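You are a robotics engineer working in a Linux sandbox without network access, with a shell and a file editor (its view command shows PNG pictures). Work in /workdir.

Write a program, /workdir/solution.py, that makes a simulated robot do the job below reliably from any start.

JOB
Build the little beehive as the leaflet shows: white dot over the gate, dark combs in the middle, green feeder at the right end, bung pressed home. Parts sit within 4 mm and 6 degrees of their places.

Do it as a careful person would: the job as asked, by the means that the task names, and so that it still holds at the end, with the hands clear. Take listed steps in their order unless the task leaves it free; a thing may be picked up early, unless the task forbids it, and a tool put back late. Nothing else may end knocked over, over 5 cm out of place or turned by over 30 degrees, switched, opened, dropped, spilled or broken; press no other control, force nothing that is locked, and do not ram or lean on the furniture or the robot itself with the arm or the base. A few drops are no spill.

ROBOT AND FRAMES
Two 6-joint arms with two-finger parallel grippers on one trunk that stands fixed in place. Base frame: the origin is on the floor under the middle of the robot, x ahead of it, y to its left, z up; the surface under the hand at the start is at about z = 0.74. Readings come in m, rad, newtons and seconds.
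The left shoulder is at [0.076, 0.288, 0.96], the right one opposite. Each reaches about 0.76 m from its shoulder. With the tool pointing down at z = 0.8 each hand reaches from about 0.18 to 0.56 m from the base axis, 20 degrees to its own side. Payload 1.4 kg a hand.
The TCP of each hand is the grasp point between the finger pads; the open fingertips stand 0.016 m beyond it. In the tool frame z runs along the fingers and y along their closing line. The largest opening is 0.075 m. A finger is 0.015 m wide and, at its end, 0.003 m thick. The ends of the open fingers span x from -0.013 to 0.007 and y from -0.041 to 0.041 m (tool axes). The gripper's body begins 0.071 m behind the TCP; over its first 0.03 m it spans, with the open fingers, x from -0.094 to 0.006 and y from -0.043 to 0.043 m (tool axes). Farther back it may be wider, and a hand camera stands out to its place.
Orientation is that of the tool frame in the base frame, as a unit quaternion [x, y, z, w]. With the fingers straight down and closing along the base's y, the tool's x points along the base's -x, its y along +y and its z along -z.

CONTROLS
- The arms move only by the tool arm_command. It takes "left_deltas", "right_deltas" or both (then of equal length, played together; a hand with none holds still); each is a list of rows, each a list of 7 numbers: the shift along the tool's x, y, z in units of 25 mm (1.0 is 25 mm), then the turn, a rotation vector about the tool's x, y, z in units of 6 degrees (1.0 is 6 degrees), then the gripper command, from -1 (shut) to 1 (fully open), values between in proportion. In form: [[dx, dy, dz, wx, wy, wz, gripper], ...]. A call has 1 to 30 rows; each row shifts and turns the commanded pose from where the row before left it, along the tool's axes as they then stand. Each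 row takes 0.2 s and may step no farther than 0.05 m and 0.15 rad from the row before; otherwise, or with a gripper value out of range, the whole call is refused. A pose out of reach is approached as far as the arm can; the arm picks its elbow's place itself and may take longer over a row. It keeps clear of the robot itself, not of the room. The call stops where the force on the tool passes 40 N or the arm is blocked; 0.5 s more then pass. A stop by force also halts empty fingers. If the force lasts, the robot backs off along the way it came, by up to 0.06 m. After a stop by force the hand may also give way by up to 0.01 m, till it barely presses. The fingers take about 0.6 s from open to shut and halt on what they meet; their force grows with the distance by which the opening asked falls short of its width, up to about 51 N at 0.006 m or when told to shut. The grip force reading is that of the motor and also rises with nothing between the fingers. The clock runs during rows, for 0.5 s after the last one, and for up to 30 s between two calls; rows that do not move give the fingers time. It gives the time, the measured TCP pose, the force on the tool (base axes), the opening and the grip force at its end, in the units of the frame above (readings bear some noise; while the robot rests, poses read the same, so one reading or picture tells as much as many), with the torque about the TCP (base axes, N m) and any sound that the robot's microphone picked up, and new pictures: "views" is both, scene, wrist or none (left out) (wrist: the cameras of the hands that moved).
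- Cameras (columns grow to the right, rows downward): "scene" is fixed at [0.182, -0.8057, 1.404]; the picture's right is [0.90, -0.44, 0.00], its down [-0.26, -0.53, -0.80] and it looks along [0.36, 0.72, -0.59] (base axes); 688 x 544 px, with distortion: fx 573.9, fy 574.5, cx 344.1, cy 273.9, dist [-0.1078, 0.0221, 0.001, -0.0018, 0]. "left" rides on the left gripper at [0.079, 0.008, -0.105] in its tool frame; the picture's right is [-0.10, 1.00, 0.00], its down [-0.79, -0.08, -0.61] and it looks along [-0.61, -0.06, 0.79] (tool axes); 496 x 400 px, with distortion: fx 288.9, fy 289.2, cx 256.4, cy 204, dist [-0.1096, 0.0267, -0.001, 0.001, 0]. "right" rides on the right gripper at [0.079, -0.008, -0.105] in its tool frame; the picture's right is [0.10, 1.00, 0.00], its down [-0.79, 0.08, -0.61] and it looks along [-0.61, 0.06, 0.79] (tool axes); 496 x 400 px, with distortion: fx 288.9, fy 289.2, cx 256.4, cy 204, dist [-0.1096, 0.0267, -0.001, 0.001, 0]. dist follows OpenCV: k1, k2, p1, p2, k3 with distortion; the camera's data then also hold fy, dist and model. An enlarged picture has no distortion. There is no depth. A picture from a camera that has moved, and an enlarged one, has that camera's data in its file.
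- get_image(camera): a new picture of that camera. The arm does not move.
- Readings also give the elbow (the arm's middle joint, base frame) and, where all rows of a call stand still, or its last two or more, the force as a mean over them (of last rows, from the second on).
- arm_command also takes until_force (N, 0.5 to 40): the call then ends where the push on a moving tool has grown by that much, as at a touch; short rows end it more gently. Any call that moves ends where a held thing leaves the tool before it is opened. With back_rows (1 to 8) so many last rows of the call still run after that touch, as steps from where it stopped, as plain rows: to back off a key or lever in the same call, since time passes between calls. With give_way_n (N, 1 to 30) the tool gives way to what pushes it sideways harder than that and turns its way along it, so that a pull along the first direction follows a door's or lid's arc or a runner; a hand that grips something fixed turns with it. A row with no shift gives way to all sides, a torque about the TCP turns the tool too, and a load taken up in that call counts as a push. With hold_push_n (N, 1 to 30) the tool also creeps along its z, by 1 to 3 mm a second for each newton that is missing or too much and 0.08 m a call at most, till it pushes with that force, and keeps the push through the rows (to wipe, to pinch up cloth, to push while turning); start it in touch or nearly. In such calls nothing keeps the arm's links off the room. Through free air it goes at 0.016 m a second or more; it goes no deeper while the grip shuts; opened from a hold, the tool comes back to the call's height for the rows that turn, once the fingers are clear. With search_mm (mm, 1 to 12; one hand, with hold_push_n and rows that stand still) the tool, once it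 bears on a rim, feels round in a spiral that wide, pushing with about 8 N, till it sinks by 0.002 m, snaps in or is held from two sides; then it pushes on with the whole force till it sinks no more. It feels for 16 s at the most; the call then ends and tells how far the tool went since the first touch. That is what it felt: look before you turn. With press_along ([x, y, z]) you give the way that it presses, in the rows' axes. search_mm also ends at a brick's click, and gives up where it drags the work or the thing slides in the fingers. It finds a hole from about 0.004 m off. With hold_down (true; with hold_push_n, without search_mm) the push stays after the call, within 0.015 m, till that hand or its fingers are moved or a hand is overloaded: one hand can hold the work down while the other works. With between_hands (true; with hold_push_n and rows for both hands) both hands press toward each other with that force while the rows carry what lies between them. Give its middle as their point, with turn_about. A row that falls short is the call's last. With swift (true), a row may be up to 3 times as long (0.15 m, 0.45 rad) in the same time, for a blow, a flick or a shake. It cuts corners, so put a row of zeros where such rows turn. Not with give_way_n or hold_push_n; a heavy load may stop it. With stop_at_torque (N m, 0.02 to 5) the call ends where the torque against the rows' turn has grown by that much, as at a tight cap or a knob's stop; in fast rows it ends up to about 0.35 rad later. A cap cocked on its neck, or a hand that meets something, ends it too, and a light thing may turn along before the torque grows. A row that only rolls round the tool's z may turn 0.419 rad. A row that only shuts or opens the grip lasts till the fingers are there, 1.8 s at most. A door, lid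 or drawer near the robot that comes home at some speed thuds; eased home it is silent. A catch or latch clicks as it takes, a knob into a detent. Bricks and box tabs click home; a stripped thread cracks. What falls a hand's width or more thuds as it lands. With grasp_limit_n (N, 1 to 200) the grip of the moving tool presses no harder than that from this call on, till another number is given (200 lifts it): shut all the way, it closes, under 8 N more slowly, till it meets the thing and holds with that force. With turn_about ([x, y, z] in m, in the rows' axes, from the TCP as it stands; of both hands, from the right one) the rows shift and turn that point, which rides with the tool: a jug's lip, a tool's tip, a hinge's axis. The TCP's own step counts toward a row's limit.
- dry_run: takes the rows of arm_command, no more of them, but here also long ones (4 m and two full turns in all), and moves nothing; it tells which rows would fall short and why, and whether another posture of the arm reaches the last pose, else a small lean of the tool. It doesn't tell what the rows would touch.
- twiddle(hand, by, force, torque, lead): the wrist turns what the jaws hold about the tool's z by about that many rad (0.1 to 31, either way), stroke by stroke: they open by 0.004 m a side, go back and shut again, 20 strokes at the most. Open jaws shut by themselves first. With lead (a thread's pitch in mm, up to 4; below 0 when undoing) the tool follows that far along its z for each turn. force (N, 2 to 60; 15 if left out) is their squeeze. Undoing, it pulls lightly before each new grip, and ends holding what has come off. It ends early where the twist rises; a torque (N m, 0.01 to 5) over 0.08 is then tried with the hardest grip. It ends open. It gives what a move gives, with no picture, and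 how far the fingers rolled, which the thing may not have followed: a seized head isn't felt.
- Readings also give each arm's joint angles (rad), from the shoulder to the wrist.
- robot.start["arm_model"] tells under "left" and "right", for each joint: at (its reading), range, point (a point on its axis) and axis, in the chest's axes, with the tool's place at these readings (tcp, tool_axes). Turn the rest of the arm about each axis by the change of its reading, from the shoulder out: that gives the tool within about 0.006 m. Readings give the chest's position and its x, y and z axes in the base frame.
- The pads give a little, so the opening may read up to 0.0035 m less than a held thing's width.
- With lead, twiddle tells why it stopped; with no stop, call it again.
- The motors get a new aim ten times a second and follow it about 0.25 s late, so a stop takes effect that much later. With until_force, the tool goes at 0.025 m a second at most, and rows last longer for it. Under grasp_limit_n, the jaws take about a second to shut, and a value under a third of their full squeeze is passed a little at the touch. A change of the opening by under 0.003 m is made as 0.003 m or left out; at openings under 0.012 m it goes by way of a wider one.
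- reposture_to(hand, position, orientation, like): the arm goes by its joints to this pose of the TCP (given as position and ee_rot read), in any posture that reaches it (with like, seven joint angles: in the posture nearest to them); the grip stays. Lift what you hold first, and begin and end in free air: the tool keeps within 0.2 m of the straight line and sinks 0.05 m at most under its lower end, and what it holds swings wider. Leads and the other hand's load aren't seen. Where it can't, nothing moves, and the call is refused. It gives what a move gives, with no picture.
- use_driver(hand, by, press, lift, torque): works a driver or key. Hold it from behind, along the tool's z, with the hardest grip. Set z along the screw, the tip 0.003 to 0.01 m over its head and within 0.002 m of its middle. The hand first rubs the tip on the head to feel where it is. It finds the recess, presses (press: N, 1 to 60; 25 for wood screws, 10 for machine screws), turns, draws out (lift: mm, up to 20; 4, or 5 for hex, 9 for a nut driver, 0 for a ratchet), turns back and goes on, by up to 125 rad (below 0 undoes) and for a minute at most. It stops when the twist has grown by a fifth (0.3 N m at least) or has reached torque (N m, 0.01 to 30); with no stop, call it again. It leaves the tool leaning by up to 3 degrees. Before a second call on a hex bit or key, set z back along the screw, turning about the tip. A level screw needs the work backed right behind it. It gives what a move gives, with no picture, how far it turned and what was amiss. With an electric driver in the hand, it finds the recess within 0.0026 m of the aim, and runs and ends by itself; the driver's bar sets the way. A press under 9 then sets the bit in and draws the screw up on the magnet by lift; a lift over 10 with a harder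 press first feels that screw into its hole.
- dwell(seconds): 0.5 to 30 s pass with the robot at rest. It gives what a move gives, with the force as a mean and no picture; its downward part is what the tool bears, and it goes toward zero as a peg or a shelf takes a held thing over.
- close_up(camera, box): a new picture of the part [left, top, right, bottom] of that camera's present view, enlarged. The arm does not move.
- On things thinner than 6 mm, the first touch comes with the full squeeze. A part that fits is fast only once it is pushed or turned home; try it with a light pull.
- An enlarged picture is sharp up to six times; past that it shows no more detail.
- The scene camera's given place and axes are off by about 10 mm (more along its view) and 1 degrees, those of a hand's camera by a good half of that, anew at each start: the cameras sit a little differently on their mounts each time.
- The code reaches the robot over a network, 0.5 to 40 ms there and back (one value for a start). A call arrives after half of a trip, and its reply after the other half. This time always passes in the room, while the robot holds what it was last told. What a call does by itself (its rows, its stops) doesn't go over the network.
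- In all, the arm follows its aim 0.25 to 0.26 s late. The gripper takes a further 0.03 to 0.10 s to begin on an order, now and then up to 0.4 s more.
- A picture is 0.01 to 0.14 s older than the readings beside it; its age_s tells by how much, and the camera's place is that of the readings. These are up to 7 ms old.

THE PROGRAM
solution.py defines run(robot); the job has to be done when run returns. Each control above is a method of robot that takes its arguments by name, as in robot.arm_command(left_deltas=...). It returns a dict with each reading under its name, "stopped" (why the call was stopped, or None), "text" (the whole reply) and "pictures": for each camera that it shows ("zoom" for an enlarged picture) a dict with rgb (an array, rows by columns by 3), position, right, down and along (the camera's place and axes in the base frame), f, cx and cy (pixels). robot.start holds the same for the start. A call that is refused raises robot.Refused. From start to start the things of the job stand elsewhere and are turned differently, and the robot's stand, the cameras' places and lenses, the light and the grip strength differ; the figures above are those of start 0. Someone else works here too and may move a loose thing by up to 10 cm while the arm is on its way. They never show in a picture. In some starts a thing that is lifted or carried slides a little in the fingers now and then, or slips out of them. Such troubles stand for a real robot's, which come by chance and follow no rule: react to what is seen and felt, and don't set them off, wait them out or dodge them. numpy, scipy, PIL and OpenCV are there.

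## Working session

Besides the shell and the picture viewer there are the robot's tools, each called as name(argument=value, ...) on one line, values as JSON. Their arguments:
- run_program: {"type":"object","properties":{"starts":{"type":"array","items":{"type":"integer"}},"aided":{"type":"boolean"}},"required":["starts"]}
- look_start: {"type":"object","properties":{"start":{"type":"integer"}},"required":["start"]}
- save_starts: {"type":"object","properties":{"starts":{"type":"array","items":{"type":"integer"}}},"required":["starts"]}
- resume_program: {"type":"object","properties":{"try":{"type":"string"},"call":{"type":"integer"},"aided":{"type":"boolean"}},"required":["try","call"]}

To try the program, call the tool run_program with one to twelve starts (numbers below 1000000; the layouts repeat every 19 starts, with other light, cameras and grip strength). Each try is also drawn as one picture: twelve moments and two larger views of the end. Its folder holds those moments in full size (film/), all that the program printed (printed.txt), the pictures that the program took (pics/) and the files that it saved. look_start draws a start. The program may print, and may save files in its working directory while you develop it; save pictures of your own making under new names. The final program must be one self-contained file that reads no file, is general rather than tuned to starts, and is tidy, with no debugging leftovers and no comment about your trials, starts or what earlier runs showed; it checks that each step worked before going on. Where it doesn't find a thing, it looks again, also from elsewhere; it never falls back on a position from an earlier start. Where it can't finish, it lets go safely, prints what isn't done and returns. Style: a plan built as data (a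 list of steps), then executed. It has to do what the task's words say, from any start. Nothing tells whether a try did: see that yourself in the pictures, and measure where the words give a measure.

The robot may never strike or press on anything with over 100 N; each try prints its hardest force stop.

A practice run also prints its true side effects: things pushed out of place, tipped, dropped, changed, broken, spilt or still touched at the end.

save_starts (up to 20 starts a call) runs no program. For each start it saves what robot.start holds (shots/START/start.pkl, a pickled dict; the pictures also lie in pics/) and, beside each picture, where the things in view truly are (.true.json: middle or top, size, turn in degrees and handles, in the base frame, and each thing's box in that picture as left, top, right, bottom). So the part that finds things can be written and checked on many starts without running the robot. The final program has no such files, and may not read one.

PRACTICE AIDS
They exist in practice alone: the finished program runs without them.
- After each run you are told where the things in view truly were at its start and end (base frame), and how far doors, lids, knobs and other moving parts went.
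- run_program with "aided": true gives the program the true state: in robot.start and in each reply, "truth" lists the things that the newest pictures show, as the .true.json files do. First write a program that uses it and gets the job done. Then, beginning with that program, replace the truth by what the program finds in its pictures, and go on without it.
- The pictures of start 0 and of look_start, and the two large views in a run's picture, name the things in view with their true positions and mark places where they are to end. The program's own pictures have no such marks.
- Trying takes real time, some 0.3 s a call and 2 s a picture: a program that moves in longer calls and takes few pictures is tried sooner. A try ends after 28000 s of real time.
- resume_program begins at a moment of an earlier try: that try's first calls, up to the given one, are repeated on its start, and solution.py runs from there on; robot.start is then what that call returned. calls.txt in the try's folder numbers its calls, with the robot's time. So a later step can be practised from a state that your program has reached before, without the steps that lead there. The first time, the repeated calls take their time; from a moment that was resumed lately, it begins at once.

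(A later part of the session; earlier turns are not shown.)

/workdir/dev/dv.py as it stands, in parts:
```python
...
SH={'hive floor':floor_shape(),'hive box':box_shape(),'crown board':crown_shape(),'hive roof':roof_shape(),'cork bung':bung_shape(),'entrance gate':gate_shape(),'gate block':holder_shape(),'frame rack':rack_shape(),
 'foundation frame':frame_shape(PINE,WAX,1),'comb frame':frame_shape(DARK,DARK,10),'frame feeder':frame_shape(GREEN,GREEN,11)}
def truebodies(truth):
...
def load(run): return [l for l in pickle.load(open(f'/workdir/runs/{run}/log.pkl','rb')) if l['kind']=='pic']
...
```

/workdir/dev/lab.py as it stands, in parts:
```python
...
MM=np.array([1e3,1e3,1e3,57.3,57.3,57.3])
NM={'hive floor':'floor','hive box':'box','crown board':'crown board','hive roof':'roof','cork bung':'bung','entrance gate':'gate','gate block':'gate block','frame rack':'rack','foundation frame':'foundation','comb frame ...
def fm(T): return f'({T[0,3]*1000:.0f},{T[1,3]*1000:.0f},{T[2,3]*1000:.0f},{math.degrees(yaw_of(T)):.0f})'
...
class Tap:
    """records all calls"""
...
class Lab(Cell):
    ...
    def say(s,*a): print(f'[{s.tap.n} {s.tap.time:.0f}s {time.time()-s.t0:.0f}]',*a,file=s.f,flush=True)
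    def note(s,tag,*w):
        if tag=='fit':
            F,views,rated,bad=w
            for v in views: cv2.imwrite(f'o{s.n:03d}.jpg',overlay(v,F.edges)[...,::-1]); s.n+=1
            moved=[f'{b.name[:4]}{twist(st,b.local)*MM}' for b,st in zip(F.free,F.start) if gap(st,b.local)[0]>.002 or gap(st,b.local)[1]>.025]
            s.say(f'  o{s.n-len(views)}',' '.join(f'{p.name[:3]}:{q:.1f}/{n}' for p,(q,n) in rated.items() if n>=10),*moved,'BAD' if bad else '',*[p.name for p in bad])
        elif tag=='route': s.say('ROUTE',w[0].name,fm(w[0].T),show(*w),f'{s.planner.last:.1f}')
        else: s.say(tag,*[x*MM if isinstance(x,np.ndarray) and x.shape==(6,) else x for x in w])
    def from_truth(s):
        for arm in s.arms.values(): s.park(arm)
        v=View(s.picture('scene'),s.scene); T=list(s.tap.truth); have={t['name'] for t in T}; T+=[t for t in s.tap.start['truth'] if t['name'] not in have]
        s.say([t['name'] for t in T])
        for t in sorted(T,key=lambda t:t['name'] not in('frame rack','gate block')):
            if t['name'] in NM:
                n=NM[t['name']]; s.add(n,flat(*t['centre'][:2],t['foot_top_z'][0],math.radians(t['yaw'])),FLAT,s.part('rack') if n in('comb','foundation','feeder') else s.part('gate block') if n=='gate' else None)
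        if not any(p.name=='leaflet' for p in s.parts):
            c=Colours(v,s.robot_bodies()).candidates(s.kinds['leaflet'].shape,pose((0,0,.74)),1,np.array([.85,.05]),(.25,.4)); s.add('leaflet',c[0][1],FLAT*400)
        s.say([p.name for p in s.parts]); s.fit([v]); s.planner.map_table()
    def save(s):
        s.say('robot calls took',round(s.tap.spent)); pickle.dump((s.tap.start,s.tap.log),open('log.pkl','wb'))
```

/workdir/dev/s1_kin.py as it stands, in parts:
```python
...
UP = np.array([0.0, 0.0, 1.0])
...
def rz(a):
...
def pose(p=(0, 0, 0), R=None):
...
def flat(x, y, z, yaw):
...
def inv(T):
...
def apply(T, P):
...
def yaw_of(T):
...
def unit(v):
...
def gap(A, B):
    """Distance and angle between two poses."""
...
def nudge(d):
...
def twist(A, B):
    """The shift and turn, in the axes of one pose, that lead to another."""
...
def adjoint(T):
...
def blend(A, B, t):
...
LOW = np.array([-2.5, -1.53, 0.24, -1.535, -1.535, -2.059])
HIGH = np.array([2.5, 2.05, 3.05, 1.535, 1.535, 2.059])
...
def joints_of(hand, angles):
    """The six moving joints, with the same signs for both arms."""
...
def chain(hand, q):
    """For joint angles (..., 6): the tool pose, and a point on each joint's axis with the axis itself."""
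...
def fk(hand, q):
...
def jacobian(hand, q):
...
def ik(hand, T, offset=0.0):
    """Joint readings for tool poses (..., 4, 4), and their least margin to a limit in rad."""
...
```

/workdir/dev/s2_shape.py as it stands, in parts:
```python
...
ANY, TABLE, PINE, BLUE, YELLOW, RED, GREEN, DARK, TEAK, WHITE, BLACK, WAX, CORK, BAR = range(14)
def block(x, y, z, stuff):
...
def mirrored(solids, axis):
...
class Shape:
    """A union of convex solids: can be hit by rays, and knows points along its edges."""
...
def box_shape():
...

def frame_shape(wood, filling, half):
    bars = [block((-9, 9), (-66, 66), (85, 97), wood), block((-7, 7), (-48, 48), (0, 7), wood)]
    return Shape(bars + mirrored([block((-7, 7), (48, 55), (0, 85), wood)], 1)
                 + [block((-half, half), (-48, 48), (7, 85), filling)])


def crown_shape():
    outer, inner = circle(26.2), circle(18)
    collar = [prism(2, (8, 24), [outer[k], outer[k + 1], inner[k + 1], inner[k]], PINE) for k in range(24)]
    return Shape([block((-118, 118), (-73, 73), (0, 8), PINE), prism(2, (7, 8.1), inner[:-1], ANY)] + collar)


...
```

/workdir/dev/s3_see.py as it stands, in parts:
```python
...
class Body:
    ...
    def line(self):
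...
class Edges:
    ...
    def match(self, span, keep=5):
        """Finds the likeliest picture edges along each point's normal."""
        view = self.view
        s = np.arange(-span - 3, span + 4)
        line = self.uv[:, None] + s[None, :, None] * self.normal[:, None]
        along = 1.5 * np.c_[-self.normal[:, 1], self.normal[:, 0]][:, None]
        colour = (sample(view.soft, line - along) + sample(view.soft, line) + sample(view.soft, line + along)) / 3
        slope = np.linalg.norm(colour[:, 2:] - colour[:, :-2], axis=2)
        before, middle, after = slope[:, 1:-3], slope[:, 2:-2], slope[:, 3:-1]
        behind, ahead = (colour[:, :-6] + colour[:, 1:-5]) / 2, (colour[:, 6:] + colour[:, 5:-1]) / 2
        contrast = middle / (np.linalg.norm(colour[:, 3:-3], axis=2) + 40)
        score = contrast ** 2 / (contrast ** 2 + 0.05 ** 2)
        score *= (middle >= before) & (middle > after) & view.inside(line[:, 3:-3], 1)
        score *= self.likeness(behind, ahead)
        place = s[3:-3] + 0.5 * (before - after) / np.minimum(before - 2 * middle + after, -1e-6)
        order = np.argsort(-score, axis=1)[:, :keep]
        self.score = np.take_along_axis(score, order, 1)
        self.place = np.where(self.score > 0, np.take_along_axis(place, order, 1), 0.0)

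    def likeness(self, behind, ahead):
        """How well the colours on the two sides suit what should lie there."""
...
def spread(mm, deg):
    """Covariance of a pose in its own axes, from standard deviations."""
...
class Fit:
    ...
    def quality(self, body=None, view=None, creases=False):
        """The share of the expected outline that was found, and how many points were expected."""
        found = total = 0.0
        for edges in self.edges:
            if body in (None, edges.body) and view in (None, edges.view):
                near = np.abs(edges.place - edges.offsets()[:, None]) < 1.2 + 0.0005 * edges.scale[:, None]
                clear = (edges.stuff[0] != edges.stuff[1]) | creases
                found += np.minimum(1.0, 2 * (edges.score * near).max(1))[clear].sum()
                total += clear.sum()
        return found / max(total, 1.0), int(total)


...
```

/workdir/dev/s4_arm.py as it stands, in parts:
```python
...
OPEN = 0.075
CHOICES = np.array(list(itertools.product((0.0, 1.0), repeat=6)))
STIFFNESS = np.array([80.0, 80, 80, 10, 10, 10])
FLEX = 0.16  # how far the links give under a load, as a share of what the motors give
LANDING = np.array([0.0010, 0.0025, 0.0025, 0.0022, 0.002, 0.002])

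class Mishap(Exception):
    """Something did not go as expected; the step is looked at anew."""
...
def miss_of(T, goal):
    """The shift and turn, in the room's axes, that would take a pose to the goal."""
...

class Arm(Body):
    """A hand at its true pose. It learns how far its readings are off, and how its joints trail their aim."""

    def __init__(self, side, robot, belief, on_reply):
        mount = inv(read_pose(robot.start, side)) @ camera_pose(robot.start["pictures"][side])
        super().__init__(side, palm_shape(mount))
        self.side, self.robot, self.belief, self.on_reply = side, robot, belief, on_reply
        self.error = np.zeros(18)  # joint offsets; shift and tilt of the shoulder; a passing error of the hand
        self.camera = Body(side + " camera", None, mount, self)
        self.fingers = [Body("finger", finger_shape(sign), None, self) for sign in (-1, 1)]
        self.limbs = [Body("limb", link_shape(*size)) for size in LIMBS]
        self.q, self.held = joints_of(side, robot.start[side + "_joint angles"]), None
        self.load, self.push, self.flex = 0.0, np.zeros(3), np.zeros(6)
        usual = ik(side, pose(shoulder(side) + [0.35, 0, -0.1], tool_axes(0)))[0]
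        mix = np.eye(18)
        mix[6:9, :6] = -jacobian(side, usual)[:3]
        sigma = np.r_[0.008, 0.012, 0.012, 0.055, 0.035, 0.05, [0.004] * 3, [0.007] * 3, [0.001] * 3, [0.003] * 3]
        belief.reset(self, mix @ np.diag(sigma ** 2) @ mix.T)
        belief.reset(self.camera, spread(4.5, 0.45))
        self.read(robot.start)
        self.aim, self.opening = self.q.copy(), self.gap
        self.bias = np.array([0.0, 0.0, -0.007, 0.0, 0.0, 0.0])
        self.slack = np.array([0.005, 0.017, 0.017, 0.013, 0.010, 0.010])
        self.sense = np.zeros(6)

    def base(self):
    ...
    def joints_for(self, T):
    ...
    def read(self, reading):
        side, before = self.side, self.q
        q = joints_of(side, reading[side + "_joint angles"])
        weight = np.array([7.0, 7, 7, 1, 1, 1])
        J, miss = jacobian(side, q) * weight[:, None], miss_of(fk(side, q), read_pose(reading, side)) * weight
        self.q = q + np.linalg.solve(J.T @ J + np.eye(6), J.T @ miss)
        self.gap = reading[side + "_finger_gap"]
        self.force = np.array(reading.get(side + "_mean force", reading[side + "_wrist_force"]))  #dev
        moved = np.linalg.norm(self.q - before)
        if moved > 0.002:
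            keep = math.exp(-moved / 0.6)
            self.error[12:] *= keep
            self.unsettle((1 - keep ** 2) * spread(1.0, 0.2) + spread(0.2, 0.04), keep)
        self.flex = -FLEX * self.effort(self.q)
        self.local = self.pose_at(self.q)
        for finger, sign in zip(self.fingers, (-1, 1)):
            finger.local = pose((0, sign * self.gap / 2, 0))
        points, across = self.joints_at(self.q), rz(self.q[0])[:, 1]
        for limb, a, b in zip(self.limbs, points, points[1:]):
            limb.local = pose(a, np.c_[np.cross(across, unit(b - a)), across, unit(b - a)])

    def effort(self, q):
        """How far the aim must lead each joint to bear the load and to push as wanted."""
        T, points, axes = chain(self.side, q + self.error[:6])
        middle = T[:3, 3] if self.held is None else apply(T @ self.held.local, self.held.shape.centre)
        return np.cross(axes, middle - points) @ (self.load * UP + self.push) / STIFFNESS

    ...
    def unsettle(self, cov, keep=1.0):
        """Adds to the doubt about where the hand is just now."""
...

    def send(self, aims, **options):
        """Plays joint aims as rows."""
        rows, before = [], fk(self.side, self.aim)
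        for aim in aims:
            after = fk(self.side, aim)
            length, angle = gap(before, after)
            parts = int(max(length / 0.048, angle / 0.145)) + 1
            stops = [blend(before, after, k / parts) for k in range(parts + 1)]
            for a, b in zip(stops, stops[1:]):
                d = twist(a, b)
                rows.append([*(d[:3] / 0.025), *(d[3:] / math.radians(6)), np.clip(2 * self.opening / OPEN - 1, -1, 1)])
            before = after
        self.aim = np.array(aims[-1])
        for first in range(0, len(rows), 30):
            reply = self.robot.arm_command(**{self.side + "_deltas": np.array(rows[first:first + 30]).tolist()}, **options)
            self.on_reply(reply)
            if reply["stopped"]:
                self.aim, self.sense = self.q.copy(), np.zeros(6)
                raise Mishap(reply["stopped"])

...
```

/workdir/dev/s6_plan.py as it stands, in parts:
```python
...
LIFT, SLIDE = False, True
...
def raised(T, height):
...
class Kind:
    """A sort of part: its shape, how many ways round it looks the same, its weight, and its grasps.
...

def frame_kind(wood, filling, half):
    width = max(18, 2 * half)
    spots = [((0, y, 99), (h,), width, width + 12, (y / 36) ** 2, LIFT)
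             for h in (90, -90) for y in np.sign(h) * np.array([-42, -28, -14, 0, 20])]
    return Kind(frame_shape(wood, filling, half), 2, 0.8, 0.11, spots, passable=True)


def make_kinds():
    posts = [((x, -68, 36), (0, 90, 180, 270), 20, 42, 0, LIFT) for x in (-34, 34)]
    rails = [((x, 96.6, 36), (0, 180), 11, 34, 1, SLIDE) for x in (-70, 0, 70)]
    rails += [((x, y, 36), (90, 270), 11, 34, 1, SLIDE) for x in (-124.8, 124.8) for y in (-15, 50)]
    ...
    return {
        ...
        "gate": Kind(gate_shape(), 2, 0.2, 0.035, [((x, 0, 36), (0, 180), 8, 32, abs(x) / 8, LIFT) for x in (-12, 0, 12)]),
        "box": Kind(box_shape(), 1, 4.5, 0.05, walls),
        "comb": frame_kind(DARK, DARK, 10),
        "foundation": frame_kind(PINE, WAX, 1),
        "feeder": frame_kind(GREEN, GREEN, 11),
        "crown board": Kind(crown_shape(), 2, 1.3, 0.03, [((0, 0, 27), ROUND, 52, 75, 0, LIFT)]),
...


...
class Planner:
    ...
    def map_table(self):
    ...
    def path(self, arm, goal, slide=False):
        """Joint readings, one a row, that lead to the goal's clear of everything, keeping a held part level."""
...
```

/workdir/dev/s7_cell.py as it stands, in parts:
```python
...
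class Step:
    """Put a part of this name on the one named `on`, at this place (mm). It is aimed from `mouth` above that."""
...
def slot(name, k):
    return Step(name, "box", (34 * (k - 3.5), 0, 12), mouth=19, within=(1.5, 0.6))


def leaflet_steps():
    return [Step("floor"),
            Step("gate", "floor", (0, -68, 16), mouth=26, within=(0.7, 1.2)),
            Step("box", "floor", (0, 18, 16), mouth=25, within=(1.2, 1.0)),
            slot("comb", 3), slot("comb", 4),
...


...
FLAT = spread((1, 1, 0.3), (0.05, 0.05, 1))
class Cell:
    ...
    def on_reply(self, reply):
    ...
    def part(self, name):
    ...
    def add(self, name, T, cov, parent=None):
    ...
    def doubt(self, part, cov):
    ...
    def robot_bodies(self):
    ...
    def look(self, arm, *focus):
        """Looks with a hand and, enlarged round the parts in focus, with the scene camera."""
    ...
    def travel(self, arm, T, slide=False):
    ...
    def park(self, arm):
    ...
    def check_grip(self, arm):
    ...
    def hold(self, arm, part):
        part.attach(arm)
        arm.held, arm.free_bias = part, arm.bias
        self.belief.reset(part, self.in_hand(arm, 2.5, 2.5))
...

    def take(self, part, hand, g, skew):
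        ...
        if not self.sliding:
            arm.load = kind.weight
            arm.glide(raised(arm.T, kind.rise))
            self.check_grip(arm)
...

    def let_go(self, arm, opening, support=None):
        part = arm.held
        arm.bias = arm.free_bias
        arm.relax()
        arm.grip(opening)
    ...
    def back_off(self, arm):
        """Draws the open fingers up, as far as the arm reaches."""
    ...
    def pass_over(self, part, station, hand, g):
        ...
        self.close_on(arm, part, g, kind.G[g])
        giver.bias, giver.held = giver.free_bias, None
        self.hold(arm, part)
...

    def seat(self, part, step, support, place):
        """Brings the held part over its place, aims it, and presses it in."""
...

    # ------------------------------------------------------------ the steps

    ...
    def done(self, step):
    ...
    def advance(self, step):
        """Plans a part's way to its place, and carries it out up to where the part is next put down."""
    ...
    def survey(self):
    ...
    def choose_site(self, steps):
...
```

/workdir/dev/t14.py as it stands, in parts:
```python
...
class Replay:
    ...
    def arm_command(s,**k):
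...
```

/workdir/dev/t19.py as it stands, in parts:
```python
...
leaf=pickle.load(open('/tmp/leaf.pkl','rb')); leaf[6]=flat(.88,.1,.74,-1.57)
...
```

```bash
cd /workdir/dev; cp -r /workdir/dev /workdir/dev_bak1; python3 - <<'E'
s=open('s2_shape.py').read()
old=s[s.index("def frame_shape"):s.index("def crown_shape")]
new='''def frame_shape(wood, half):
    bars = [block((-9, 9), (-66, 66), (85, 97), wood), block((-7, 7), (-48, 48), (0, 7), wood)]
    return Shape(bars + mirrored([block((-7, 7), (48, 55), (0, 85), wood)], 1)
                 + [block((-half, half), (-48, 48), (7, 85), WAX)])


def feeder_shape():
    return Shape([block((-9, 9), (-66, 66), (85, 97), GREEN), block((-9.7, 9.7), (-54.7, 54.7), (0.5, 72), GREEN)]
                 + mirrored([block((-7, 7), (48, 55), (72, 85), GREEN)], 1))


'''
s=s.replace(old,new); open('s2_shape.py','w').write(s)
s=open('dv.py').read()
s=s.replace("frame_shape(PINE,WAX,1)","frame_shape(PINE,1)").replace("frame_shape(DARK,DARK,10)","frame_shape(DARK,9)").replace("frame_shape(GREEN,GREEN,11)","feeder_shape()"); open('dv.py','w').write(s)
s=open('s6_plan.py').read()
old=s[s.index("def frame_kind"):s.index("def make_kinds")]
new='''def frame_kind(shape):
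    spots = [((0, y, 99), (h,), 18, 31, (y / 36) ** 2, LIFT)
             for h in (90, -90) for y in np.sign(h) * np.array([-42, -28, -14, 0, 20])]
    return Kind(shape, 2, 0.8, 0.11, spots, passable=True)


'''
s=s.replace(old,new).replace("frame_kind(DARK, DARK, 10)","frame_kind(frame_shape(DARK, 9))").replace("frame_kind(PINE, WAX, 1)","frame_kind(frame_shape(PINE, 1))").replace("frame_kind(GREEN, GREEN, 11)","frame_kind(feeder_shape())")
s=s.replace("Kind(box_shape(), 1, 4.5,","Kind(box_shape(), 1, 3.6,")
open('s6_plan.py','w').write(s)

s=open('s3_see.py').read()
s=s.replace("""        self.place = np.where(self.score > 0, np.take_along_axis(place, order, 1), 0.0)
""","""        self.place = np.where(self.score > 0, np.take_along_axis(place, order, 1), 0.0)
        self.lit = colour[:, span:span + 7].max((1, 2)) > 45
""")
s=s.replace("clear = (edges.stuff[0] != edges.stuff[1]) | creases","clear = ((edges.stuff[0] != edges.stuff[1]) | creases) & edges.lit")
open('s3_see.py','w').write(s)

s=open('s4_arm.py').read()
s=s.replace('''LANDING =''','''MASSES = ((1.4, 2), (1.2, 3), (0.4, 4), (0.9, 6))  # of each link, and how many joints bear it
LANDING =''')
s=s.replace('''class Arm(Body):
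    """A hand at its true pose. It learns how far its readings are off, and how its joints trail their aim."""
''','''class Servo:
    """Learns by how much the aims of an arm's joints must lead them, and where the commanded pose really is.

    State: per joint a bias, a dry friction, a friction that grows with the torque and a passing error;
    then the shift and turn of the commanded pose, and the weight in the hand.
    """
    PASSING, OFFSET, LOAD = slice(18, 24), slice(24, 30), 30

    def __init__(self, side, q):
        self.side = side
        self.x = np.r_[0, 2, -3, 0, 0, 0, 5, 6, 12, 8, 10.5, 11, 0, 140, 40, 60, 80, 0, np.zeros(13)] / 1000
        self.P = np.diag(np.r_[1.5, [4] * 5, 1.5, 3, 3, 3, 2, 2, 0, [35] * 4, 0, np.zeros(13)] ** 2) / 1e6
        self.restart(q)

    def forget(self, where, sigma):
        self.x[where] = self.P[where] = self.P[:, where] = 0.0
        self.P[where, where] = np.diag(np.square(sigma)) if np.ndim(sigma) else sigma ** 2

    def restart(self, q):
        """The commanded pose is the measured one."""
        self.forget(self.OFFSET, [0.0015] * 3 + [0.004] * 3)
        self.command, self.sense = fk(self.side, q), np.zeros(6)
        self.pivot = pose(self.command[:3, 3])

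    def bear(self, weight):
        self.forget(self.LOAD, 0.25 * weight)
        self.x[self.LOAD] = weight

    def offset(self):
        return self.pivot @ nudge(self.x[self.OFFSET]) @ inv(self.pivot)

    def aim(self):
        return ik(self.side, self.offset() @ self.command)[0]

    def rows(self, aim):
        """The steps of the commanded pose that lead to this aim."""
        goal = inv(self.offset()) @ fk(self.side, aim)
        length, angle = gap(self.command, goal)
        parts = int(max(length / 0.048, angle / 0.145)) + 1
        stops, self.command = [blend(self.command, goal, k / parts) for k in range(parts + 1)], goal
        return [twist(a, b) for a, b in zip(stops, stops[1:])]

    def terms(self, q, lever):
        """The lead per unit of each state; `lever` is the lead per newton in the hand."""
        T, points, axes = chain(self.side, q)
        middles = [*(points[1:4] + points[2:5]) / 2, apply(T, (-0.044, 0, -0.1))]
        torque = sum(9.81 * mass * np.cross(axes, middle - points)[:, 2] * (np.arange(6) < joints)
                     for middle, (mass, joints) in zip(middles, MASSES))
        strain = np.abs(torque / STIFFNESS + self.x[self.LOAD] * lever)
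        return np.c_[np.eye(6), np.diag(self.sense), np.diag(self.sense * strain), np.eye(6), np.zeros((6, 6)), lever]

    def pass_by(self, change):
        keep = np.ones(len(self.x))
        keep[self.PASSING] = np.exp(-np.abs(change) / 0.15 - np.linalg.norm(change) / 1.0)
        self.x, self.P = self.x * keep, self.P * keep * keep[:, None] + np.diag((1 - keep ** 2) * 0.003 ** 2)

    def learn(self, q, lever, moved):
        aim, H = self.aim(), self.terms(q, lever)
        surprise, J = (aim - q - H @ self.x)[moved], jacobian(self.side, aim)
        back = np.linalg.solve(J.T @ J + 1e-5 * np.eye(6), J.T)
        H[:, self.OFFSET] = -back @ adjoint(inv(pose(fk(self.side, aim)[:3, 3])) @ self.pivot)
        H, loose = H[moved], 0.0007 * back[moved, :3]
        S = H @ self.P @ H.T + loose @ loose.T + 0.0022 ** 2 * np.eye(len(H))
        S += np.diag(np.maximum(surprise ** 2 / 4 - np.diag(S), 0))
        K = np.linalg.solve(S, H @ self.P).T
        self.x, self.P = self.x + K @ surprise, self.P - K @ S @ K.T


class Arm(Body):
    """A hand at its true pose; it learns how far its readings are off."""
''')
s=s.replace('''        self.load, self.push, self.flex = 0.0, np.zeros(3), np.zeros(6)
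''','''        self.servo, self.push, self.flex = Servo(side, self.q), np.zeros(3), np.zeros(6)
''')
s=s.replace('''        self.aim, self.opening = self.q.copy(), self.gap
        self.bias = np.array([0.0, 0.0, -0.007, 0.0, 0.0, 0.0])
        self.slack = np.array([0.005, 0.017, 0.017, 0.013, 0.010, 0.010])
        self.sense = np.zeros(6)
''','''        self.opening = self.gap
''')
s=s.replace('''        self.force = np.array(reading.get(side + "_mean force", reading[side + "_wrist_force"]))  #dev
''','')
s=s.replace('''        if moved > 0.002:
''','''        if moved > 0.002:
            self.servo.pass_by(self.q - before)
''')
s=s.replace("self.flex = -FLEX * self.effort(self.q)","self.flex = -FLEX * self.effort(self.q, self.push + self.servo.x[Servo.LOAD] * UP)")
s=s.replace('''    def effort(self, q):
        """How far the aim must lead each joint to bear the load and to push as wanted."""''','''    def effort(self, q, force):
        """How far the aim must lead each joint to put a force on what the hand holds."""''')
s=s.replace("@ (self.load * UP + self.push) / STIFFNESS","@ force / STIFFNESS")
old=s[s.index("    def send("):]
new='''    def send(self, aims):
        """Plays joint aims as rows."""
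        fingers = np.clip(2 * self.opening / OPEN - 1, -1, 1)
        rows = [[*(d[:3] / 0.025), *(d[3:] / math.radians(6)), fingers] for aim in aims for d in self.servo.rows(aim)]
        for first in range(0, len(rows), 30):
            reply = self.robot.arm_command(**{self.side + "_deltas": np.array(rows[first:first + 30]).tolist()})
            self.on_reply(reply)
            if reply["stopped"]:
                self.servo.restart(self.q)
                raise Mishap(reply["stopped"])

    def led(self, q):
        """The aim that brings the joints to these readings."""
        lead = self.servo.terms(q, self.effort(q, UP)) @ self.servo.x + self.effort(q, self.push)
        return np.clip(q + lead, LOW + 0.012, HIGH - 0.012)

    def learn(self, moved):
        self.surprise = (self.servo.aim() - self.led(self.q)) * moved  #dev
        self.servo.learn(self.q, self.effort(self.q, UP), moved)

    def follow(self, path, learn=True):
        """Goes through joint readings, one a row, aiming ahead of each joint by its friction."""
        start, last, aims = self.q, self.q, []
        for q in path:
            self.servo.sense = np.clip(self.servo.sense + (q - last) / 0.002, -1, 1)
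            aims.append(self.led(q))
            last = q
        self.send(aims + aims[-1:])
        if learn:
            self.learn((np.abs(self.servo.sense) > 0.9) & (np.abs(path - start).max(0) > 0.004))

    def glide(self, goal, step=0.012, learn=True):
        """Goes straight to a pose."""
        length, angle = gap(self.T, goal)
        n = int(max(length, angle / 3) / step) + 2
        q, margin = self.joints_for(np.array([blend(self.T, goal, (k + 1) / n) for k in range(n)]))
        if margin.min() < -0.06:
            raise Mishap("out of reach")
        self.follow(q, learn)

    def settle(self, goal, within, offset=np.eye(4), tries=8):
        """Brings a pose that rides on the hand to the goal, moving no more joints than is worth it."""
        within = np.r_[np.array(within[:3]) / 1000, np.radians(within[3:])]
        axes = np.kron(np.eye(2), rz(-yaw_of(goal)) if goal[2, 2] > 0.9 else rz(-self.q[0] + self.q[5])) / within[:, None]
        stuck = np.zeros(6)
        for left in range(tries, -1, -1):
            T, before = self.T @ offset, self.q
            miss = axes @ miss_of(T, goal)
            if np.abs(miss).max() < 1 or not left:
                return np.abs(miss).max()
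            J = jacobian(self.side, self.q + self.error[:6])
            J[:3] += np.cross(J[3:].T, T[:3, 3] - self.T[:3, 3]).T
            A = (axes @ J) * CHOICES[:, None]
            steps = np.linalg.solve(A.transpose(0, 2, 1) @ A + 400 * np.eye(6), (miss @ A)[..., None])
            cost = ((miss - (A @ steps)[..., 0]) ** 2).sum(1) + ((A * LANDING) ** 2).sum((1, 2)) + 0.02 * CHOICES.sum(1)
            best = 1 + cost[1:].argmin()
            step, moving = np.clip(steps[best, :, 0], -0.1, 0.1), CHOICES[best] > 0
            self.servo.sense = np.where(moving, np.sign(step), self.servo.sense)
            last = self.servo.aim()
            aim = self.led(self.q + step)
            aim = np.where(stuck * step > 0, last + stuck * np.maximum(stuck * (aim - last), 2 * LANDING), aim)
            aim = np.where(moving, aim, last)
            self.send([(aim + last) / 2, aim, aim])
            stuck = np.where(moving, np.sign(step) * ((self.q - before) / (step + 1e-12) < 0.3), stuck)
            self.learn(moving & (stuck == 0))

    def ease_to(self, aim):
        last = self.servo.aim()
        n = int(np.abs(aim - last).max() / 0.025) + 2
        self.send([last + (aim - last) * (k + 1) / n for k in range(n)] + [aim])

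    def press(self, force, q):
        """Pushes on what the hand bears on, starting from these joint readings."""
        more, self.push = self.effort(q, force - self.push), np.array(force, float)
        self.servo.sense = np.clip(more / 0.004 + self.servo.sense, -1, 1)
        self.ease_to(self.led(q))

    def relax(self):
        """Stays where it is, without pushing or bearing anything."""
        self.push, self.servo.sense = np.zeros(3), np.zeros(6)
        self.servo.bear(0.0)
        self.ease_to(self.led(self.q))

    def grip(self, opening):
        self.opening = opening
        self.send([self.servo.aim()] * 3)
'''
s=s.replace(old,new); open('s4_arm.py','w').write(s)

s=open('s7_cell.py').read()
s=s.replace("arm.held, arm.free_bias = part, arm.bias","arm.held = part").replace("            arm.load = kind.weight\n","            arm.servo.bear(kind.weight)\n").replace("        arm.bias = arm.free_bias\n","").replace("giver.bias, giver.held = giver.free_bias, None","giver.held = None").replace("        arm.load = kind.weight\n        arm.press((0, 0, 0), arm.q)","        arm.servo.bear(kind.weight)\n        arm.press(np.zeros(3), arm.q)")
old=s[s.index("    def seat("):s.index("    # ------------------------------------------------------------ the steps")]
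new='''    def aim_at(self, part, support, place, within):
        """Holds the part still at a place on its support, by sight."""
        arm = self.arm
        for _ in range(3):
            self.look(arm, part, support)
            before = arm.q
            arm.settle(support.T @ place, within + (2.5, 0.8, 0.8, 0.7), part.local)
            self.note("aimed", twist(support.T @ place, part.T), self.belief.doubt(part, support), part, support)  #dev
            if np.abs(arm.q - before).max() < 0.015:
                break

    def thread(self, part, support, place):
        """Lowers a frame's foot in between the ledges of the box."""
        arm = self.arm
        for _ in range(4):
            arm.glide(support.T @ raised(place, 0.093) @ inv(part.local), 0.005, learn=False)
            self.aim_at(part, support, raised(place, 0.093), (2.0, 1.3))
            arm.glide(support.T @ raised(place, 0.07) @ inv(part.local), 0.003, learn=False)
            self.note("threaded", twist(support.T @ raised(place, 0.07), part.T), part, support)  #dev
            if twist(support.T @ place, part.T)[2] < 0.078:
                return
        raise Mishap(f"the {part.name} does not go into the box")

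    def seat(self, part, step, support, place):
        """Brings the held part over its place, aims it, and presses it in."""
        arm = self.arm
        self.travel(arm, raised(support.T @ place, part.kind.rise + 0.006) @ inv(part.local))
        if part.kind.rise > step.mouth + 0.02:
            self.look(arm, part, support)
            arm.settle(raised(support.T @ place, part.kind.rise + 0.006), (3, 3, 6, 1.5, 1.5, 1.5), part.local, tries=3)
            if part.kind.rise > 0.1:
                self.thread(part, support, place)
            arm.glide(raised(support.T @ place, step.mouth + 0.002) @ inv(part.local), 0.007, learn=False)
        for attempt in range(4):
            self.aim_at(part, support, raised(place, step.mouth), step.within)
            goal = support.T @ place @ inv(part.local)
            q = arm.joints_for(goal)[0]
            arm.glide(goal, 0.003, learn=False)
            self.note("down", twist(support.T @ place, part.T), part, support)  #dev
            back = -unit(twist(support.T @ place, part.T)[:2])
            for aside in (0 * back, back, -back, back[::-1] * [1, -1], back[::-1] * [-1, 1]):
                arm.press(support.T[:3, :3] @ np.r_[2.5 * aside, -step.force], q)
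                self.check_grip(arm)
                self.note("pressed", aside, twist(support.T @ place, part.T), part, support)  #dev
                if (part.T - support.T @ place)[2, 3] < 0.003:
                    break
            arm.unsettle(spread(2.5, 0.6))
            self.doubt(support.line()[-1], FLAT)
            self.look(arm, part, support)
            miss = twist(support.T @ place, part.T)
            self.note("seated?", miss, part, support)  #dev
            if miss[2] < 0.003 and np.abs(miss[:2]).max() < 0.003:
                break
            arm.push = np.zeros(3)
            arm.glide(raised(arm.T, step.mouth + 0.003 - miss[2]), 0.006, learn=False)
        self.let_go(arm, arm.gap + 0.008, support)
        self.back_off(arm)
        self.look(arm, part, support)
        self.note("left", twist(support.T @ place, part.T), part, support)  #dev

'''
s=s.replace(old,new)
s=s.replace('Step("gate", "floor", (0, -68, 16)','Step("gate", "floor", (0, -68, 18)').replace('Step("box", "floor", (0, 18, 16)','Step("box", "floor", (0, 18, 17)').replace("(34 * (k - 3.5), 0, 12)","(34 * (k - 3.5), 0, 11.5)")
open('s7_cell.py','w').write(s)

s=open('lab.py').read()
s=s.replace('''        else: s.say(tag,*[x*MM''','''        elif len(w)>2 and isinstance(w[-1],Part):
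            s.say(tag,*[x*MM if x.shape==(6,) else x for x in w[:-2]],'| err',s.err(*w[-2:]))
        else: s.say(tag,*[x*MM''')
s=s.replace('''    def from_truth(s):''','''    def true(s,p):
        c=apply(p.T,p.shape.centre); T=[t for t in s.tap.truth if NM.get(t['name'])==p.name]
        return min(T,key=lambda t:np.linalg.norm(t['centre']-c)) if T else None
    def err(s,p,o):
        a,b=s.true(p),s.true(o)
        if not a or not b: return ''
        d=(apply(p.T,p.shape.centre)-apply(o.T,o.shape.centre))-(np.array(a['centre'])-b['centre'])
        return f"{d@o.T[:3,:3]*1e3} t{a['tilt']}"
    def keep(s):
        d={k:v for k,v in s.__dict__.items() if k not in('f','tap','robot','t0','last','n')}
        for a in s.arms.values(): a.robot=a.on_reply=None
        pickle.dump(d,open(f'state{s.tap.n}.pkl','wb'))
        for a in s.arms.values(): a.robot,a.on_reply=s.tap,s.on_reply
    @classmethod
    def restore(cls,robot,path):
        s=cls.__new__(cls); s.__dict__.update(pickle.load(open(path,'rb'))); s.f=open('log.txt','w'); s.n=0; s.t0=time.time(); s.robot=s.tap=Tap(robot); s.tap.n=int(path.split('state')[-1][:-4])
        for a in s.arms.values(): a.robot,a.on_reply=s.tap,s.on_reply
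        return s
    def from_truth(s):''')
s=s.replace("for v in views: cv2.imwrite","s.snaps=getattr(s,'snaps',[])+[(s.n+k,v.camera.T,v.camera.name,v.f,v.c,v.dist,[(p.name,p.T) for p in s.parts+s.robot_bodies()]) for k,v in enumerate(views)]\n            for v in views: cv2.imwrite(f'r{s.n:03d}.jpg',v.rgb[...,::-1],[1,95]); cv2.imwrite")
s=s.replace("pickle.dump((s.tap.start,s.tap.log),open('log.pkl','wb'))","pickle.dump((s.tap.start,[(n,k,{a:b for a,b in r.items() if a!='pictures'}) for n,k,r in s.tap.log]),open('log.pkl','wb')); pickle.dump(s.snaps,open('snaps.pkl','wb'))")
s=s.replace("' '.join(f'{p.name[:3]}:{q:.1f}/{n}' for p,(q,n) in rated.items() if n>=10)","' '.join(f'{p.name[:3]}:{q:.1f}/{n}' for p,(q,n) in rated.items() if n>=10 and (q<.6 or isinstance(p.parent,Arm)))")
open('lab.py','w').write(s)
E
cat > ../solution.py <<'E'
import sys,os; sys.path.insert(0,'/workdir/dev')
from lab import *
def run(robot):
    c=Lab(robot)
    try:
        c.from_truth(); c.survey(); c.steps=leaflet_steps(); c.choose_site(c.steps); c.say('site',fm(c.site))
        for step in c.steps:
            if os.getcwd().endswith('start10') and step.name in('comb','foundation','feeder','gate'): continue
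            for k in range(4):
                if c.done(step): break
                c.advance(step); c.keep()
            c.say('STEP',step.name,c.done(step),c.true(step.part),[a.servo.x*1e3 for a in [c.arm]][0].astype(int))
    except Exception: c.say(traceback.format_exc())
    finally: c.save()
E
cat t22.py; du -sh ../runs
```

```text
# kinematic dry run of the planner with paths
from t19 import *
import lab
from s7_cell import *
class R:
    Refused=Exception
    def __init__(s,st): s.start=st
st,T=start(int(sys.argv[1])); c=Cell(R(st)); print(c.parks)
for h,a in c.arms.items():
    t=time.time(); p=c.planner.path(a,c.parks[h]); print(len(p),time.time()-t,a.pose_at(p[-1])[:3,3])
642M	../runs
```

```bash
cd /workdir/dev; cat > fake.py <<'E'
# kinematic stand-in: no pictures, friction dead band
from lab import *
from dv import start
import sys
class Fake:
    Refused=Exception
    def __init__(s,st):
        s.start=st; s.q={h:joints_of(h,st[h+'_joint angles']) for h in SIDE}; s.cmd={h:fk(h,s.q[h]) for h in SIDE}; s.gap={h:.075 for h in SIDE}; s.t=0; s.cell=None
    def arm_command(s,**k):
        for h in SIDE:
            a=s.cell.arms[h]
            for row in k.get(h+'_deltas',[]):
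                assert np.linalg.norm(row[:3])<=2 and np.linalg.norm(row[3:6])*math.radians(6)<=.15
                s.cmd[h]=s.cmd[h]@nudge(np.r_[np.array(row[:3])*.025,np.array(row[3:6])*math.radians(6)]); aim=ik(h,s.cmd[h])[0]
                if a.held: aim=aim-a.effort(s.q[h],a.push+(a.servo.x[30]>0)*a.held.kind.weight*UP)
                f=np.array([5,17,15,12,10,11])/1e3; s.q[h]=np.clip(s.q[h],aim-f,aim+f); s.t+=.2
                s.gap[h]=(row[6]+1)/2*.075 if row[6]>-1 else s.cell.width
        r={'stopped':None,'time_s':s.t}
        for h in SIDE:
            q=s.q[h]; g=-SIDE[h]; T=fk(h,q)
            r.update({h+'_joint angles':[g*q[0],q[1],0,q[2],q[3],g*q[4]+math.pi/2,g*q[5]],h+'_position':T[:3,3],h+'_ee_rot':Rotation.from_matrix(T[:3,:3]).as_quat(),h+'_finger_gap':s.gap[h]})
        return r
class Blind(Lab):
    def look(s,*a,**k): pass
    def close_on(s,arm,part,g,G): s.width=part.kind.width[g]; super().close_on(arm,part,g,G)
def make(n):
    st,T=start(n); f=Fake(st); c=f.cell=Blind(f); c.f=open(f'/tmp/fake{n}.txt','w'); c.snaps=[]
    for t in sorted(T,key=lambda t:t['name'] not in('frame rack','gate block')):
        if t['name'] in NM and t['name']!='leaflet':
            k=NM[t['name']]; c.add(k,flat(*t['centre'][:2],t['foot_top_z'][0],math.radians(t['yaw'])),FLAT,c.part('rack') if k in('comb','foundation','feeder') else c.part('gate block') if k=='gate' else None)
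    c.add('leaflet',pickle.load(open('/tmp/leaf.pkl','rb'))[n],FLAT); c.planner.map_table()
    return c
if __name__=='__main__':
  for n in eval(sys.argv[1]):
    t=time.time()
    try:
        c=make(n)
        for a in c.arms.values(): c.park(a)
        c.survey(); c.steps=leaflet_steps(); c.choose_site(c.steps)
        for step in c.steps:
            for k in range(4):
                if c.done(step): break
                c.advance(step)
        print(n,'ok',[s.name for s in c.steps if not c.done(s)],c.tap.n,round(time.time()-t))
    except Exception: print(n,traceback.format_exc()[-700:])
E
export OMP_NUM_THREADS=1 OPENBLAS_NUM_THREADS=1; ls /tmp/leaf.pkl; grep -n leaf t19.py | head -3; cd /tmp; (python3 /workdir/dev/fake.py "[2]" & python3 /workdir/dev/fake.py "[4]"; wait)
```

```text
/tmp/leaf.pkl
5:leaf=pickle.load(open('/tmp/leaf.pkl','rb')); leaf[6]=flat(.88,.1,.74,-1.57)
11:    parts=[Part(NM[b.name],K[NM[b.name]],b.T) for b in truebodies(T)]+[Part('leaflet',K['leaflet'],leaf[s])]
2 ok ['foundation', 'bung'] 465 93
4 Traceback (most recent call last):
  File "/workdir/dev/fake.py", line 43, in <module>
    c.advance(step)
    ~~~~~~~~~^^^^^^
  File "/workdir/dev/s7_cell.py", line 323, in advance
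    raise Mishap(f"the {part.name} is out of reach")
s4_arm.Mishap: the feeder is out of reach
```

```bash
grep -E "ROUTE|left" /tmp/fake4.txt | cut -c1-200; grep -E "aimed|down|thread|pressed|left" /tmp/fake2.txt | head -30 | cut -c1-120
```

```text
[12 52s 30] ROUTE floor (670,3,740,98) r45s[-125  -15]>(637,21,740,43) 3.1
[23 76s 34] ROUTE gate (472,191,746,-118) r54[0 0]>(684,-29,758,-137) 1.3
[36 100s 35] left [ 5.1 -1.5 -8.8 -0.4 -1.3 -0.1] | err 
[36 100s 35] ROUTE gate (680,-31,749,-137) r54[0 0]>(684,-29,758,-137) 1.4
[58 124s 36] left [-0.   1.9  1.3  0.2  0.1 -0.2] | err 
[58 124s 36] ROUTE box (700,332,740,70) l62[-34  66]>(626,34,757,43) 2.4
[76 165s 40] left [ 0.9 -3.2  3.5 -0.8 -0.2  0.1] | err 
[76 165s 40] ROUTE box (628,32,760,43) r45[-34  66]>(626,34,757,43) 1.6
[91 199s 43] left [ 4.4 -1.6  4.9 -0.3 -0.8  0. ] | err 
[91 199s 43] ROUTE box (630,36,762,43) r45[-34  66]>(626,34,757,43) 1.6
[102 210s 44] left [ 4.4 -1.5  4.7 -0.3 -0.8  0. ] | err 
[102 210s 44] ROUTE box (630,36,762,43) r45[-34  66]>(626,34,757,43) 1.6
[113 222s 46] left [ 4.4 -1.5  4.8 -0.3 -0.8  0. ] | err 
[113 222s 46] ROUTE comb (460,-175,749,-93) l62[0 0]>(617,24,773,-137) 1.7
[134 271s 49] left [-3.2  4.2  3.6  0.9  0.6  0.2] | err 
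[134 271s 49] ROUTE comb (622,23,777,-137) l54[0 0]>(617,24,773,-137) 1.3
[149 289s 51] left [-2.7  4.4  3.3  1.   0.4  0.1] | err 
[149 289s 51] ROUTE comb (622,23,776,-137) l54[0 0]>(617,24,773,-137) 1.3
[164 308s 52] left [-3.8  4.   2.9  0.8  0.7  0.3] | err 
[164 308s 52] ROUTE comb (623,24,776,-137) l54[0 0]>(617,24,773,-137) 1.3
[179 326s 53] left [ 4.7  4.   2.2  0.6 -0.3 -0.6] | err 
[179 326s 54] ROUTE comb (451,-339,749,-93) r45[  0 -28]=(350,-60,870,-20)l54[ 0 28]>(642,47,774,43) 10.0
[213 399s 59] left [-4.5 -3.8  1.7 -0.5  0.2 -0.7] | err 
[213 399s 59] ROUTE comb (641,42,775,42) l54[0 0]>(642,47,774,43) 1.3
[236 428s 61] left [-2.1 -5.2  2.6 -0.8 -0.2 -0.5] | err 
[236 428s 61] ROUTE comb (644,42,776,43) l54[0 0]>(642,47,774,43) 1.3
[274 474s 62] left [-10.   -5.6  21.5  -0.8   0.9  -1. ] | err 
[274 474s 62] ROUTE comb (638,36,795,42) l54[0 0]>(642,47,774,43) 1.3
[287 491s 63] left [-1.5  3.2 -3.5  0.7  0.3  0. ] | err 
[287 491s 63] ROUTE foundation (462,-134,749,-93) l54[0 0]>(568,-22,772,-137) 1.3
[306 524s 67] left [-0.8  4.5  3.3  0.9  0.2 -0. ] | err 
[306 524s 67] ROUTE foundation (571,-25,775,-137) l45[0 0]>(568,-22,772,-137) 2.2
[319 540s 69] left [ 0.7 -3.  -2.2 -0.6 -0.1  0. ] | err 
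[319 540s 69] ROUTE foundation (455,-257,749,-93) r45[  0 -28]=(350,-60,870,-20)l54[ 0 28]>(592,1,773,43) 10.0
[349 608s 76] left [ 2.7 -3.8  3.2 -0.8 -0.5  0.2] | err 
[349 608s 76] ROUTE foundation (597,-0,776,43) l45[ 0 14]>(592,1,773,43) 2.5
[374 641s 78] left [ 1.9 -4.8  3.6 -0.8 -0.7  0. ] | err 
[374 641s 78] ROUTE foundation (597,-1,776,43) l45[ 0 14]>(592,1,773,43) 2.0
[407 681s 80] left [ 0.6 -1.3 22.4 -0.2 -0.1 -0. ] | err 
[407 681s 80] ROUTE foundation (593,0,795,43) l45[ 0 14]>(592,1,773,43) 1.1
[420 697s 81] left [-1.2  3.4 -2.8  0.7  0.3  0.1] | err 
[420 697s 81] ROUTE foundation (453,-298,749,-93) r45[  0 -28]=(350,-60,870,-20)l54[ 0 28]>(667,71,774,43) 10.0
[466 786s 89] left [ 1.1 -1.4 21.7 -0.3 -0.2 -0. ] | err 
[466 786s 89] ROUTE foundation (668,70,796,43) l62[0 0]>(667,71,774,43) 1.7
[484 809s 91] left [-2.1 -1.9  0.9 -0.2 -0.  -0.3] | err 
[484 809s 91] ROUTE feeder (458,-216,749,-93) l70[  0 -14]>(692,94,775,-137) 2.4
[500 844s 95] left [-7.6 -0.6  1.6  0.2  1.1  0.6] | err 
[500 844s 96] ROUTE feeder (697,100,776,-136) NONE 2.4
[33 109s 39] aimed [ 0.1 -0.2  0.2  0.1  0.6 -0. ] [ 9.  10.2  9.   3.4  4.2  5.5] | err 
[33 109s 39] aimed [ 0.1 -0.2  0.2  0.1  0.6 -0. ] [ 9.  10.2  9.   3.4  4.2  5.5] | err 
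[34 111s 39] down [ 0.1 -0.1 -0.1 -0.  -0.   0. ] | err 
[35 112s 39] pressed [-0.  0.] [ 1.7 -0.3  1.9 -0.  -0.4  0. ] | err 
[38 114s 39] left [-2.4  0.3 -2.9  0.1  0.6  0. ] | err 
[47 136s 43] aimed [-0.4  0.2 -0.4 -0.  -0.1 -0. ] [10.7 12.6 15.3  3.6  4.1  5.4] | err 
[48 138s 43] down [-1.2  0.4  0.7  0.1  0.2 -0. ] | err 
[49 140s 43] pressed [ 0. -0.] [-2.9  1.8  3.6  0.3  0.6 -0.1] | err 
[50 141s 43] pressed [ 0.9 -0.3] [-6.5  2.9  6.6  0.6  1.2  0. ] | err 
[51 142s 43] pressed [-0.9  0.3] [-1.6  1.2  2.9  0.2  0.4 -0.1] | err 
[54 145s 43] left [-16.4   5.7  18.8   1.4   3.    0.4] | err 
[67 177s 45] aimed [ 0.8  0.3 -1.2  0.1 -0.3 -0. ] [11.4 12.9 11.   3.9  3.7  5.7] | err 
[68 179s 45] down [ 0.4 -0.2 -1.4 -0.  -0.1 -0. ] | err 
[69 180s 45] pressed [-0.  0.] [-1.3 -1.   0.6 -0.2  0.2 -0.1] | err 
[72 182s 45] left [-2.  -1.9  1.7 -0.3  0.4 -0.1] | err 
[81 203s 48] aimed [ 0.8 -0.2  1.6  0.  -0.3 -0.1] [12.2 12.1 11.6  4.1  4.7  6. ] | err 
[82 205s 48] threaded [ 1.  -0.2  1.5  0.  -0.3 -0.1] | err 
[83 207s 48] aimed [-0.3  0.5  1.3  0.1  0.1  0.1] [11.6 11.7 11.5  4.1  4.7  6. ] | err 
[84 209s 48] down [-0.5  0.4 -0.7  0.1  0.1  0.1] | err 
[85 210s 48] pressed [ 0. -0.] [ 1.7  1.3  1.5  0.2 -0.3  0. ] | err 
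[88 212s 48] left [-0.5 -2.4 -2.4 -0.5  0.1 -0.2] | err 
[97 236s 51] aimed [-0.3  0.3  2.   0.2 -0.1  0. ] [12.1 13.1 10.6  4.2  4.5  6.2] | err 
[98 238s 51] threaded [-0.2  0.4  1.7  0.2 -0.1  0. ] | err 
[99 240s 51] aimed [ 0.1 -0.5  0.8 -0.2  0.  -0. ] [11.5 12.8 10.6  4.2  4.5  6.2] | err 
[100 242s 51] down [ 0.  -0.6 -1.2 -0.2  0.  -0. ] | err 
[101 243s 51] pressed [-0.  0.] [ 1.3  1.1  1.   0.2 -0.3 -0. ] | err 
[104 246s 51] left [-0.5 -1.9 -1.9 -0.4  0.1 -0.1] | err 
[113 267s 54] aimed [-0.1  0.  -0.7  0.   0.   0. ] [12.7 13.4 12.9  3.9  5.   6. ] | err 
[114 269s 54] threaded [ 0.5  0.4  3.   0.2 -0.3  0. ] | err 
[115 271s 54] aimed [-0.  -0.1  0.8 -0.   0.1  0. ] [12.2 13.  12.9  3.9  5.   6. ] | err 
```

run_program(starts=[10,11], aided=true)

```text
start 10: the program ran to its end; ended at 374 s after 190 calls; force stops 0; side effects: hv roof is still touched; picture: runs/012_start10/film.png
truly, at the start (base frame, m): hive floor middle [0.558, 0.176, 0.758], turned -94.0 degrees; entrance gate middle [0.341, 0.191, 0.765], turned -104.0 degrees; hive box middle [0.605, 0.484, 0.795], turned -88.0 degrees; foundation frame middle [0.377, -0.035, 0.797], turned -96.0 degrees; foundation frame middle [0.365, -0.158, 0.797], turned -96.0 degrees; comb frame middle [0.373, -0.076, 0.797], turned -96.0 degrees; comb frame middle [0.358, -0.239, 0.797], turned -96.0 degrees; foundation frame middle [0.362, -0.198, 0.797], turned -96.0 degrees; frame feeder middle [0.369, -0.117, 0.797], turned -96.0 degrees; crown board middle [0.375, 0.568, 0.752], turned -96.0 degrees; hive roof middle [0.591, -0.151, 0.785], turned -99.0 degrees; cork bung middle [0.394, 0.049, 0.755], turned 107.0 degrees; gate block middle [0.341, 0.191, 0.748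], turned -104.0 degrees; frame rack middle [0.367, -0.137, 0.789], turned -96.0 degrees
truly, at the end (base frame, m): hive floor middle [0.508, 0.205, 0.758], turned -108.0 degrees; entrance gate middle [0.341, 0.191, 0.765], turned -104.0 degrees; hive box middle [0.524, 0.2, 0.813], turned -108.0 degrees; foundation frame middle [0.377, -0.035, 0.797], turned -96.0 degrees; foundation frame middle [0.366, -0.158, 0.797], turned -96.0 degrees; comb frame middle [0.374, -0.076, 0.797], turned -96.0 degrees; comb frame middle [0.358, -0.239, 0.797], turned -96.0 degrees; foundation frame middle [0.362, -0.198, 0.797], turned -96.0 degrees; frame feeder middle [0.369, -0.117, 0.797], turned -96.0 degrees; crown board middle [0.523, 0.2, 0.88], turned -109.0 degrees; hive roof middle [0.522, 0.197, 0.921], turned -109.0 degrees; cork bung middle [0.523, 0.2, 0.894], turned 112.0 degrees; gate block middle [0.341, 0.191, 0.748], turned -104.0 degrees; leaflet middle [0.844, 0.253, 0.873], turned -87.0 degrees; frame rack middle [0.367, -0.137, 0.789], turned -96.0 degrees

start 11: the program ran to its end; ended at 904 s after 497 calls; force stops 0; side effects: hv crown is still touched; picture: runs/012_start11/film.png
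truly, at the start (base frame, m): hive floor middle [0.55, 0.019, 0.758], turned -89.0 degrees; entrance gate middle [0.382, -0.042, 0.765], turned -91.0 degrees; hive box middle [0.599, 0.364, 0.795], turned 15.0 degrees; foundation frame middle [0.377, -0.199, 0.797], turned -92.0 degrees; foundation frame middle [0.373, -0.322, 0.797], turned -92.0 degrees; comb frame middle [0.375, -0.24, 0.797], turned -92.0 degrees; comb frame middle [0.37, -0.404, 0.797], turned -92.0 degrees; foundation frame middle [0.371, -0.363, 0.797], turned -92.0 degrees; frame feeder middle [0.374, -0.281, 0.797], turned -92.0 degrees; crown board middle [0.363, 0.295, 0.752], turned -94.0 degrees; hive roof middle [0.607, -0.288, 0.785], turned -78.0 degrees; cork bung middle [0.297, -0.013, 0.755], turned 93.0 degrees; frame rack middle [0.373, -0.302, 0.789], turned -92.0 degrees; gate block middle [0.382, -0.042, 0.748], turned -91.0 degrees
truly, at the end (base frame, m): hive floor middle [0.525, 0.004, 0.758], turned -91.0 degrees; entrance gate middle [0.457, 0.005, 0.778], turned -91.0 degrees; hive box middle [0.542, 0.005, 0.813], turned -91.0 degrees; foundation frame middle [0.545, 0.09, 0.817], turned -92.0 degrees; foundation frame middle [0.544, 0.056, 0.817], turned -92.0 degrees; comb frame middle [0.542, -0.012, 0.817], turned -92.0 degrees; foundation frame middle [0.541, -0.046, 0.817], turned -91.0 degrees; frame feeder middle [0.539, -0.08, 0.817], turned -92.0 degrees; crown board middle [0.541, 0.0, 0.923], turned -129.0 degrees; hive roof middle [0.607, -0.288, 0.785], turned -78.0 degrees; cork bung middle [0.541, 0.0, 0.938], turned -69.0 degrees; gate block middle [0.382, -0.042, 0.748], turned -91.0 degrees; leaflet middle [0.851, 0.027, 0.873], turned -91.0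 degrees; frame rack middle [0.375, -0.3, 0.789], turned -92.0 degrees
```

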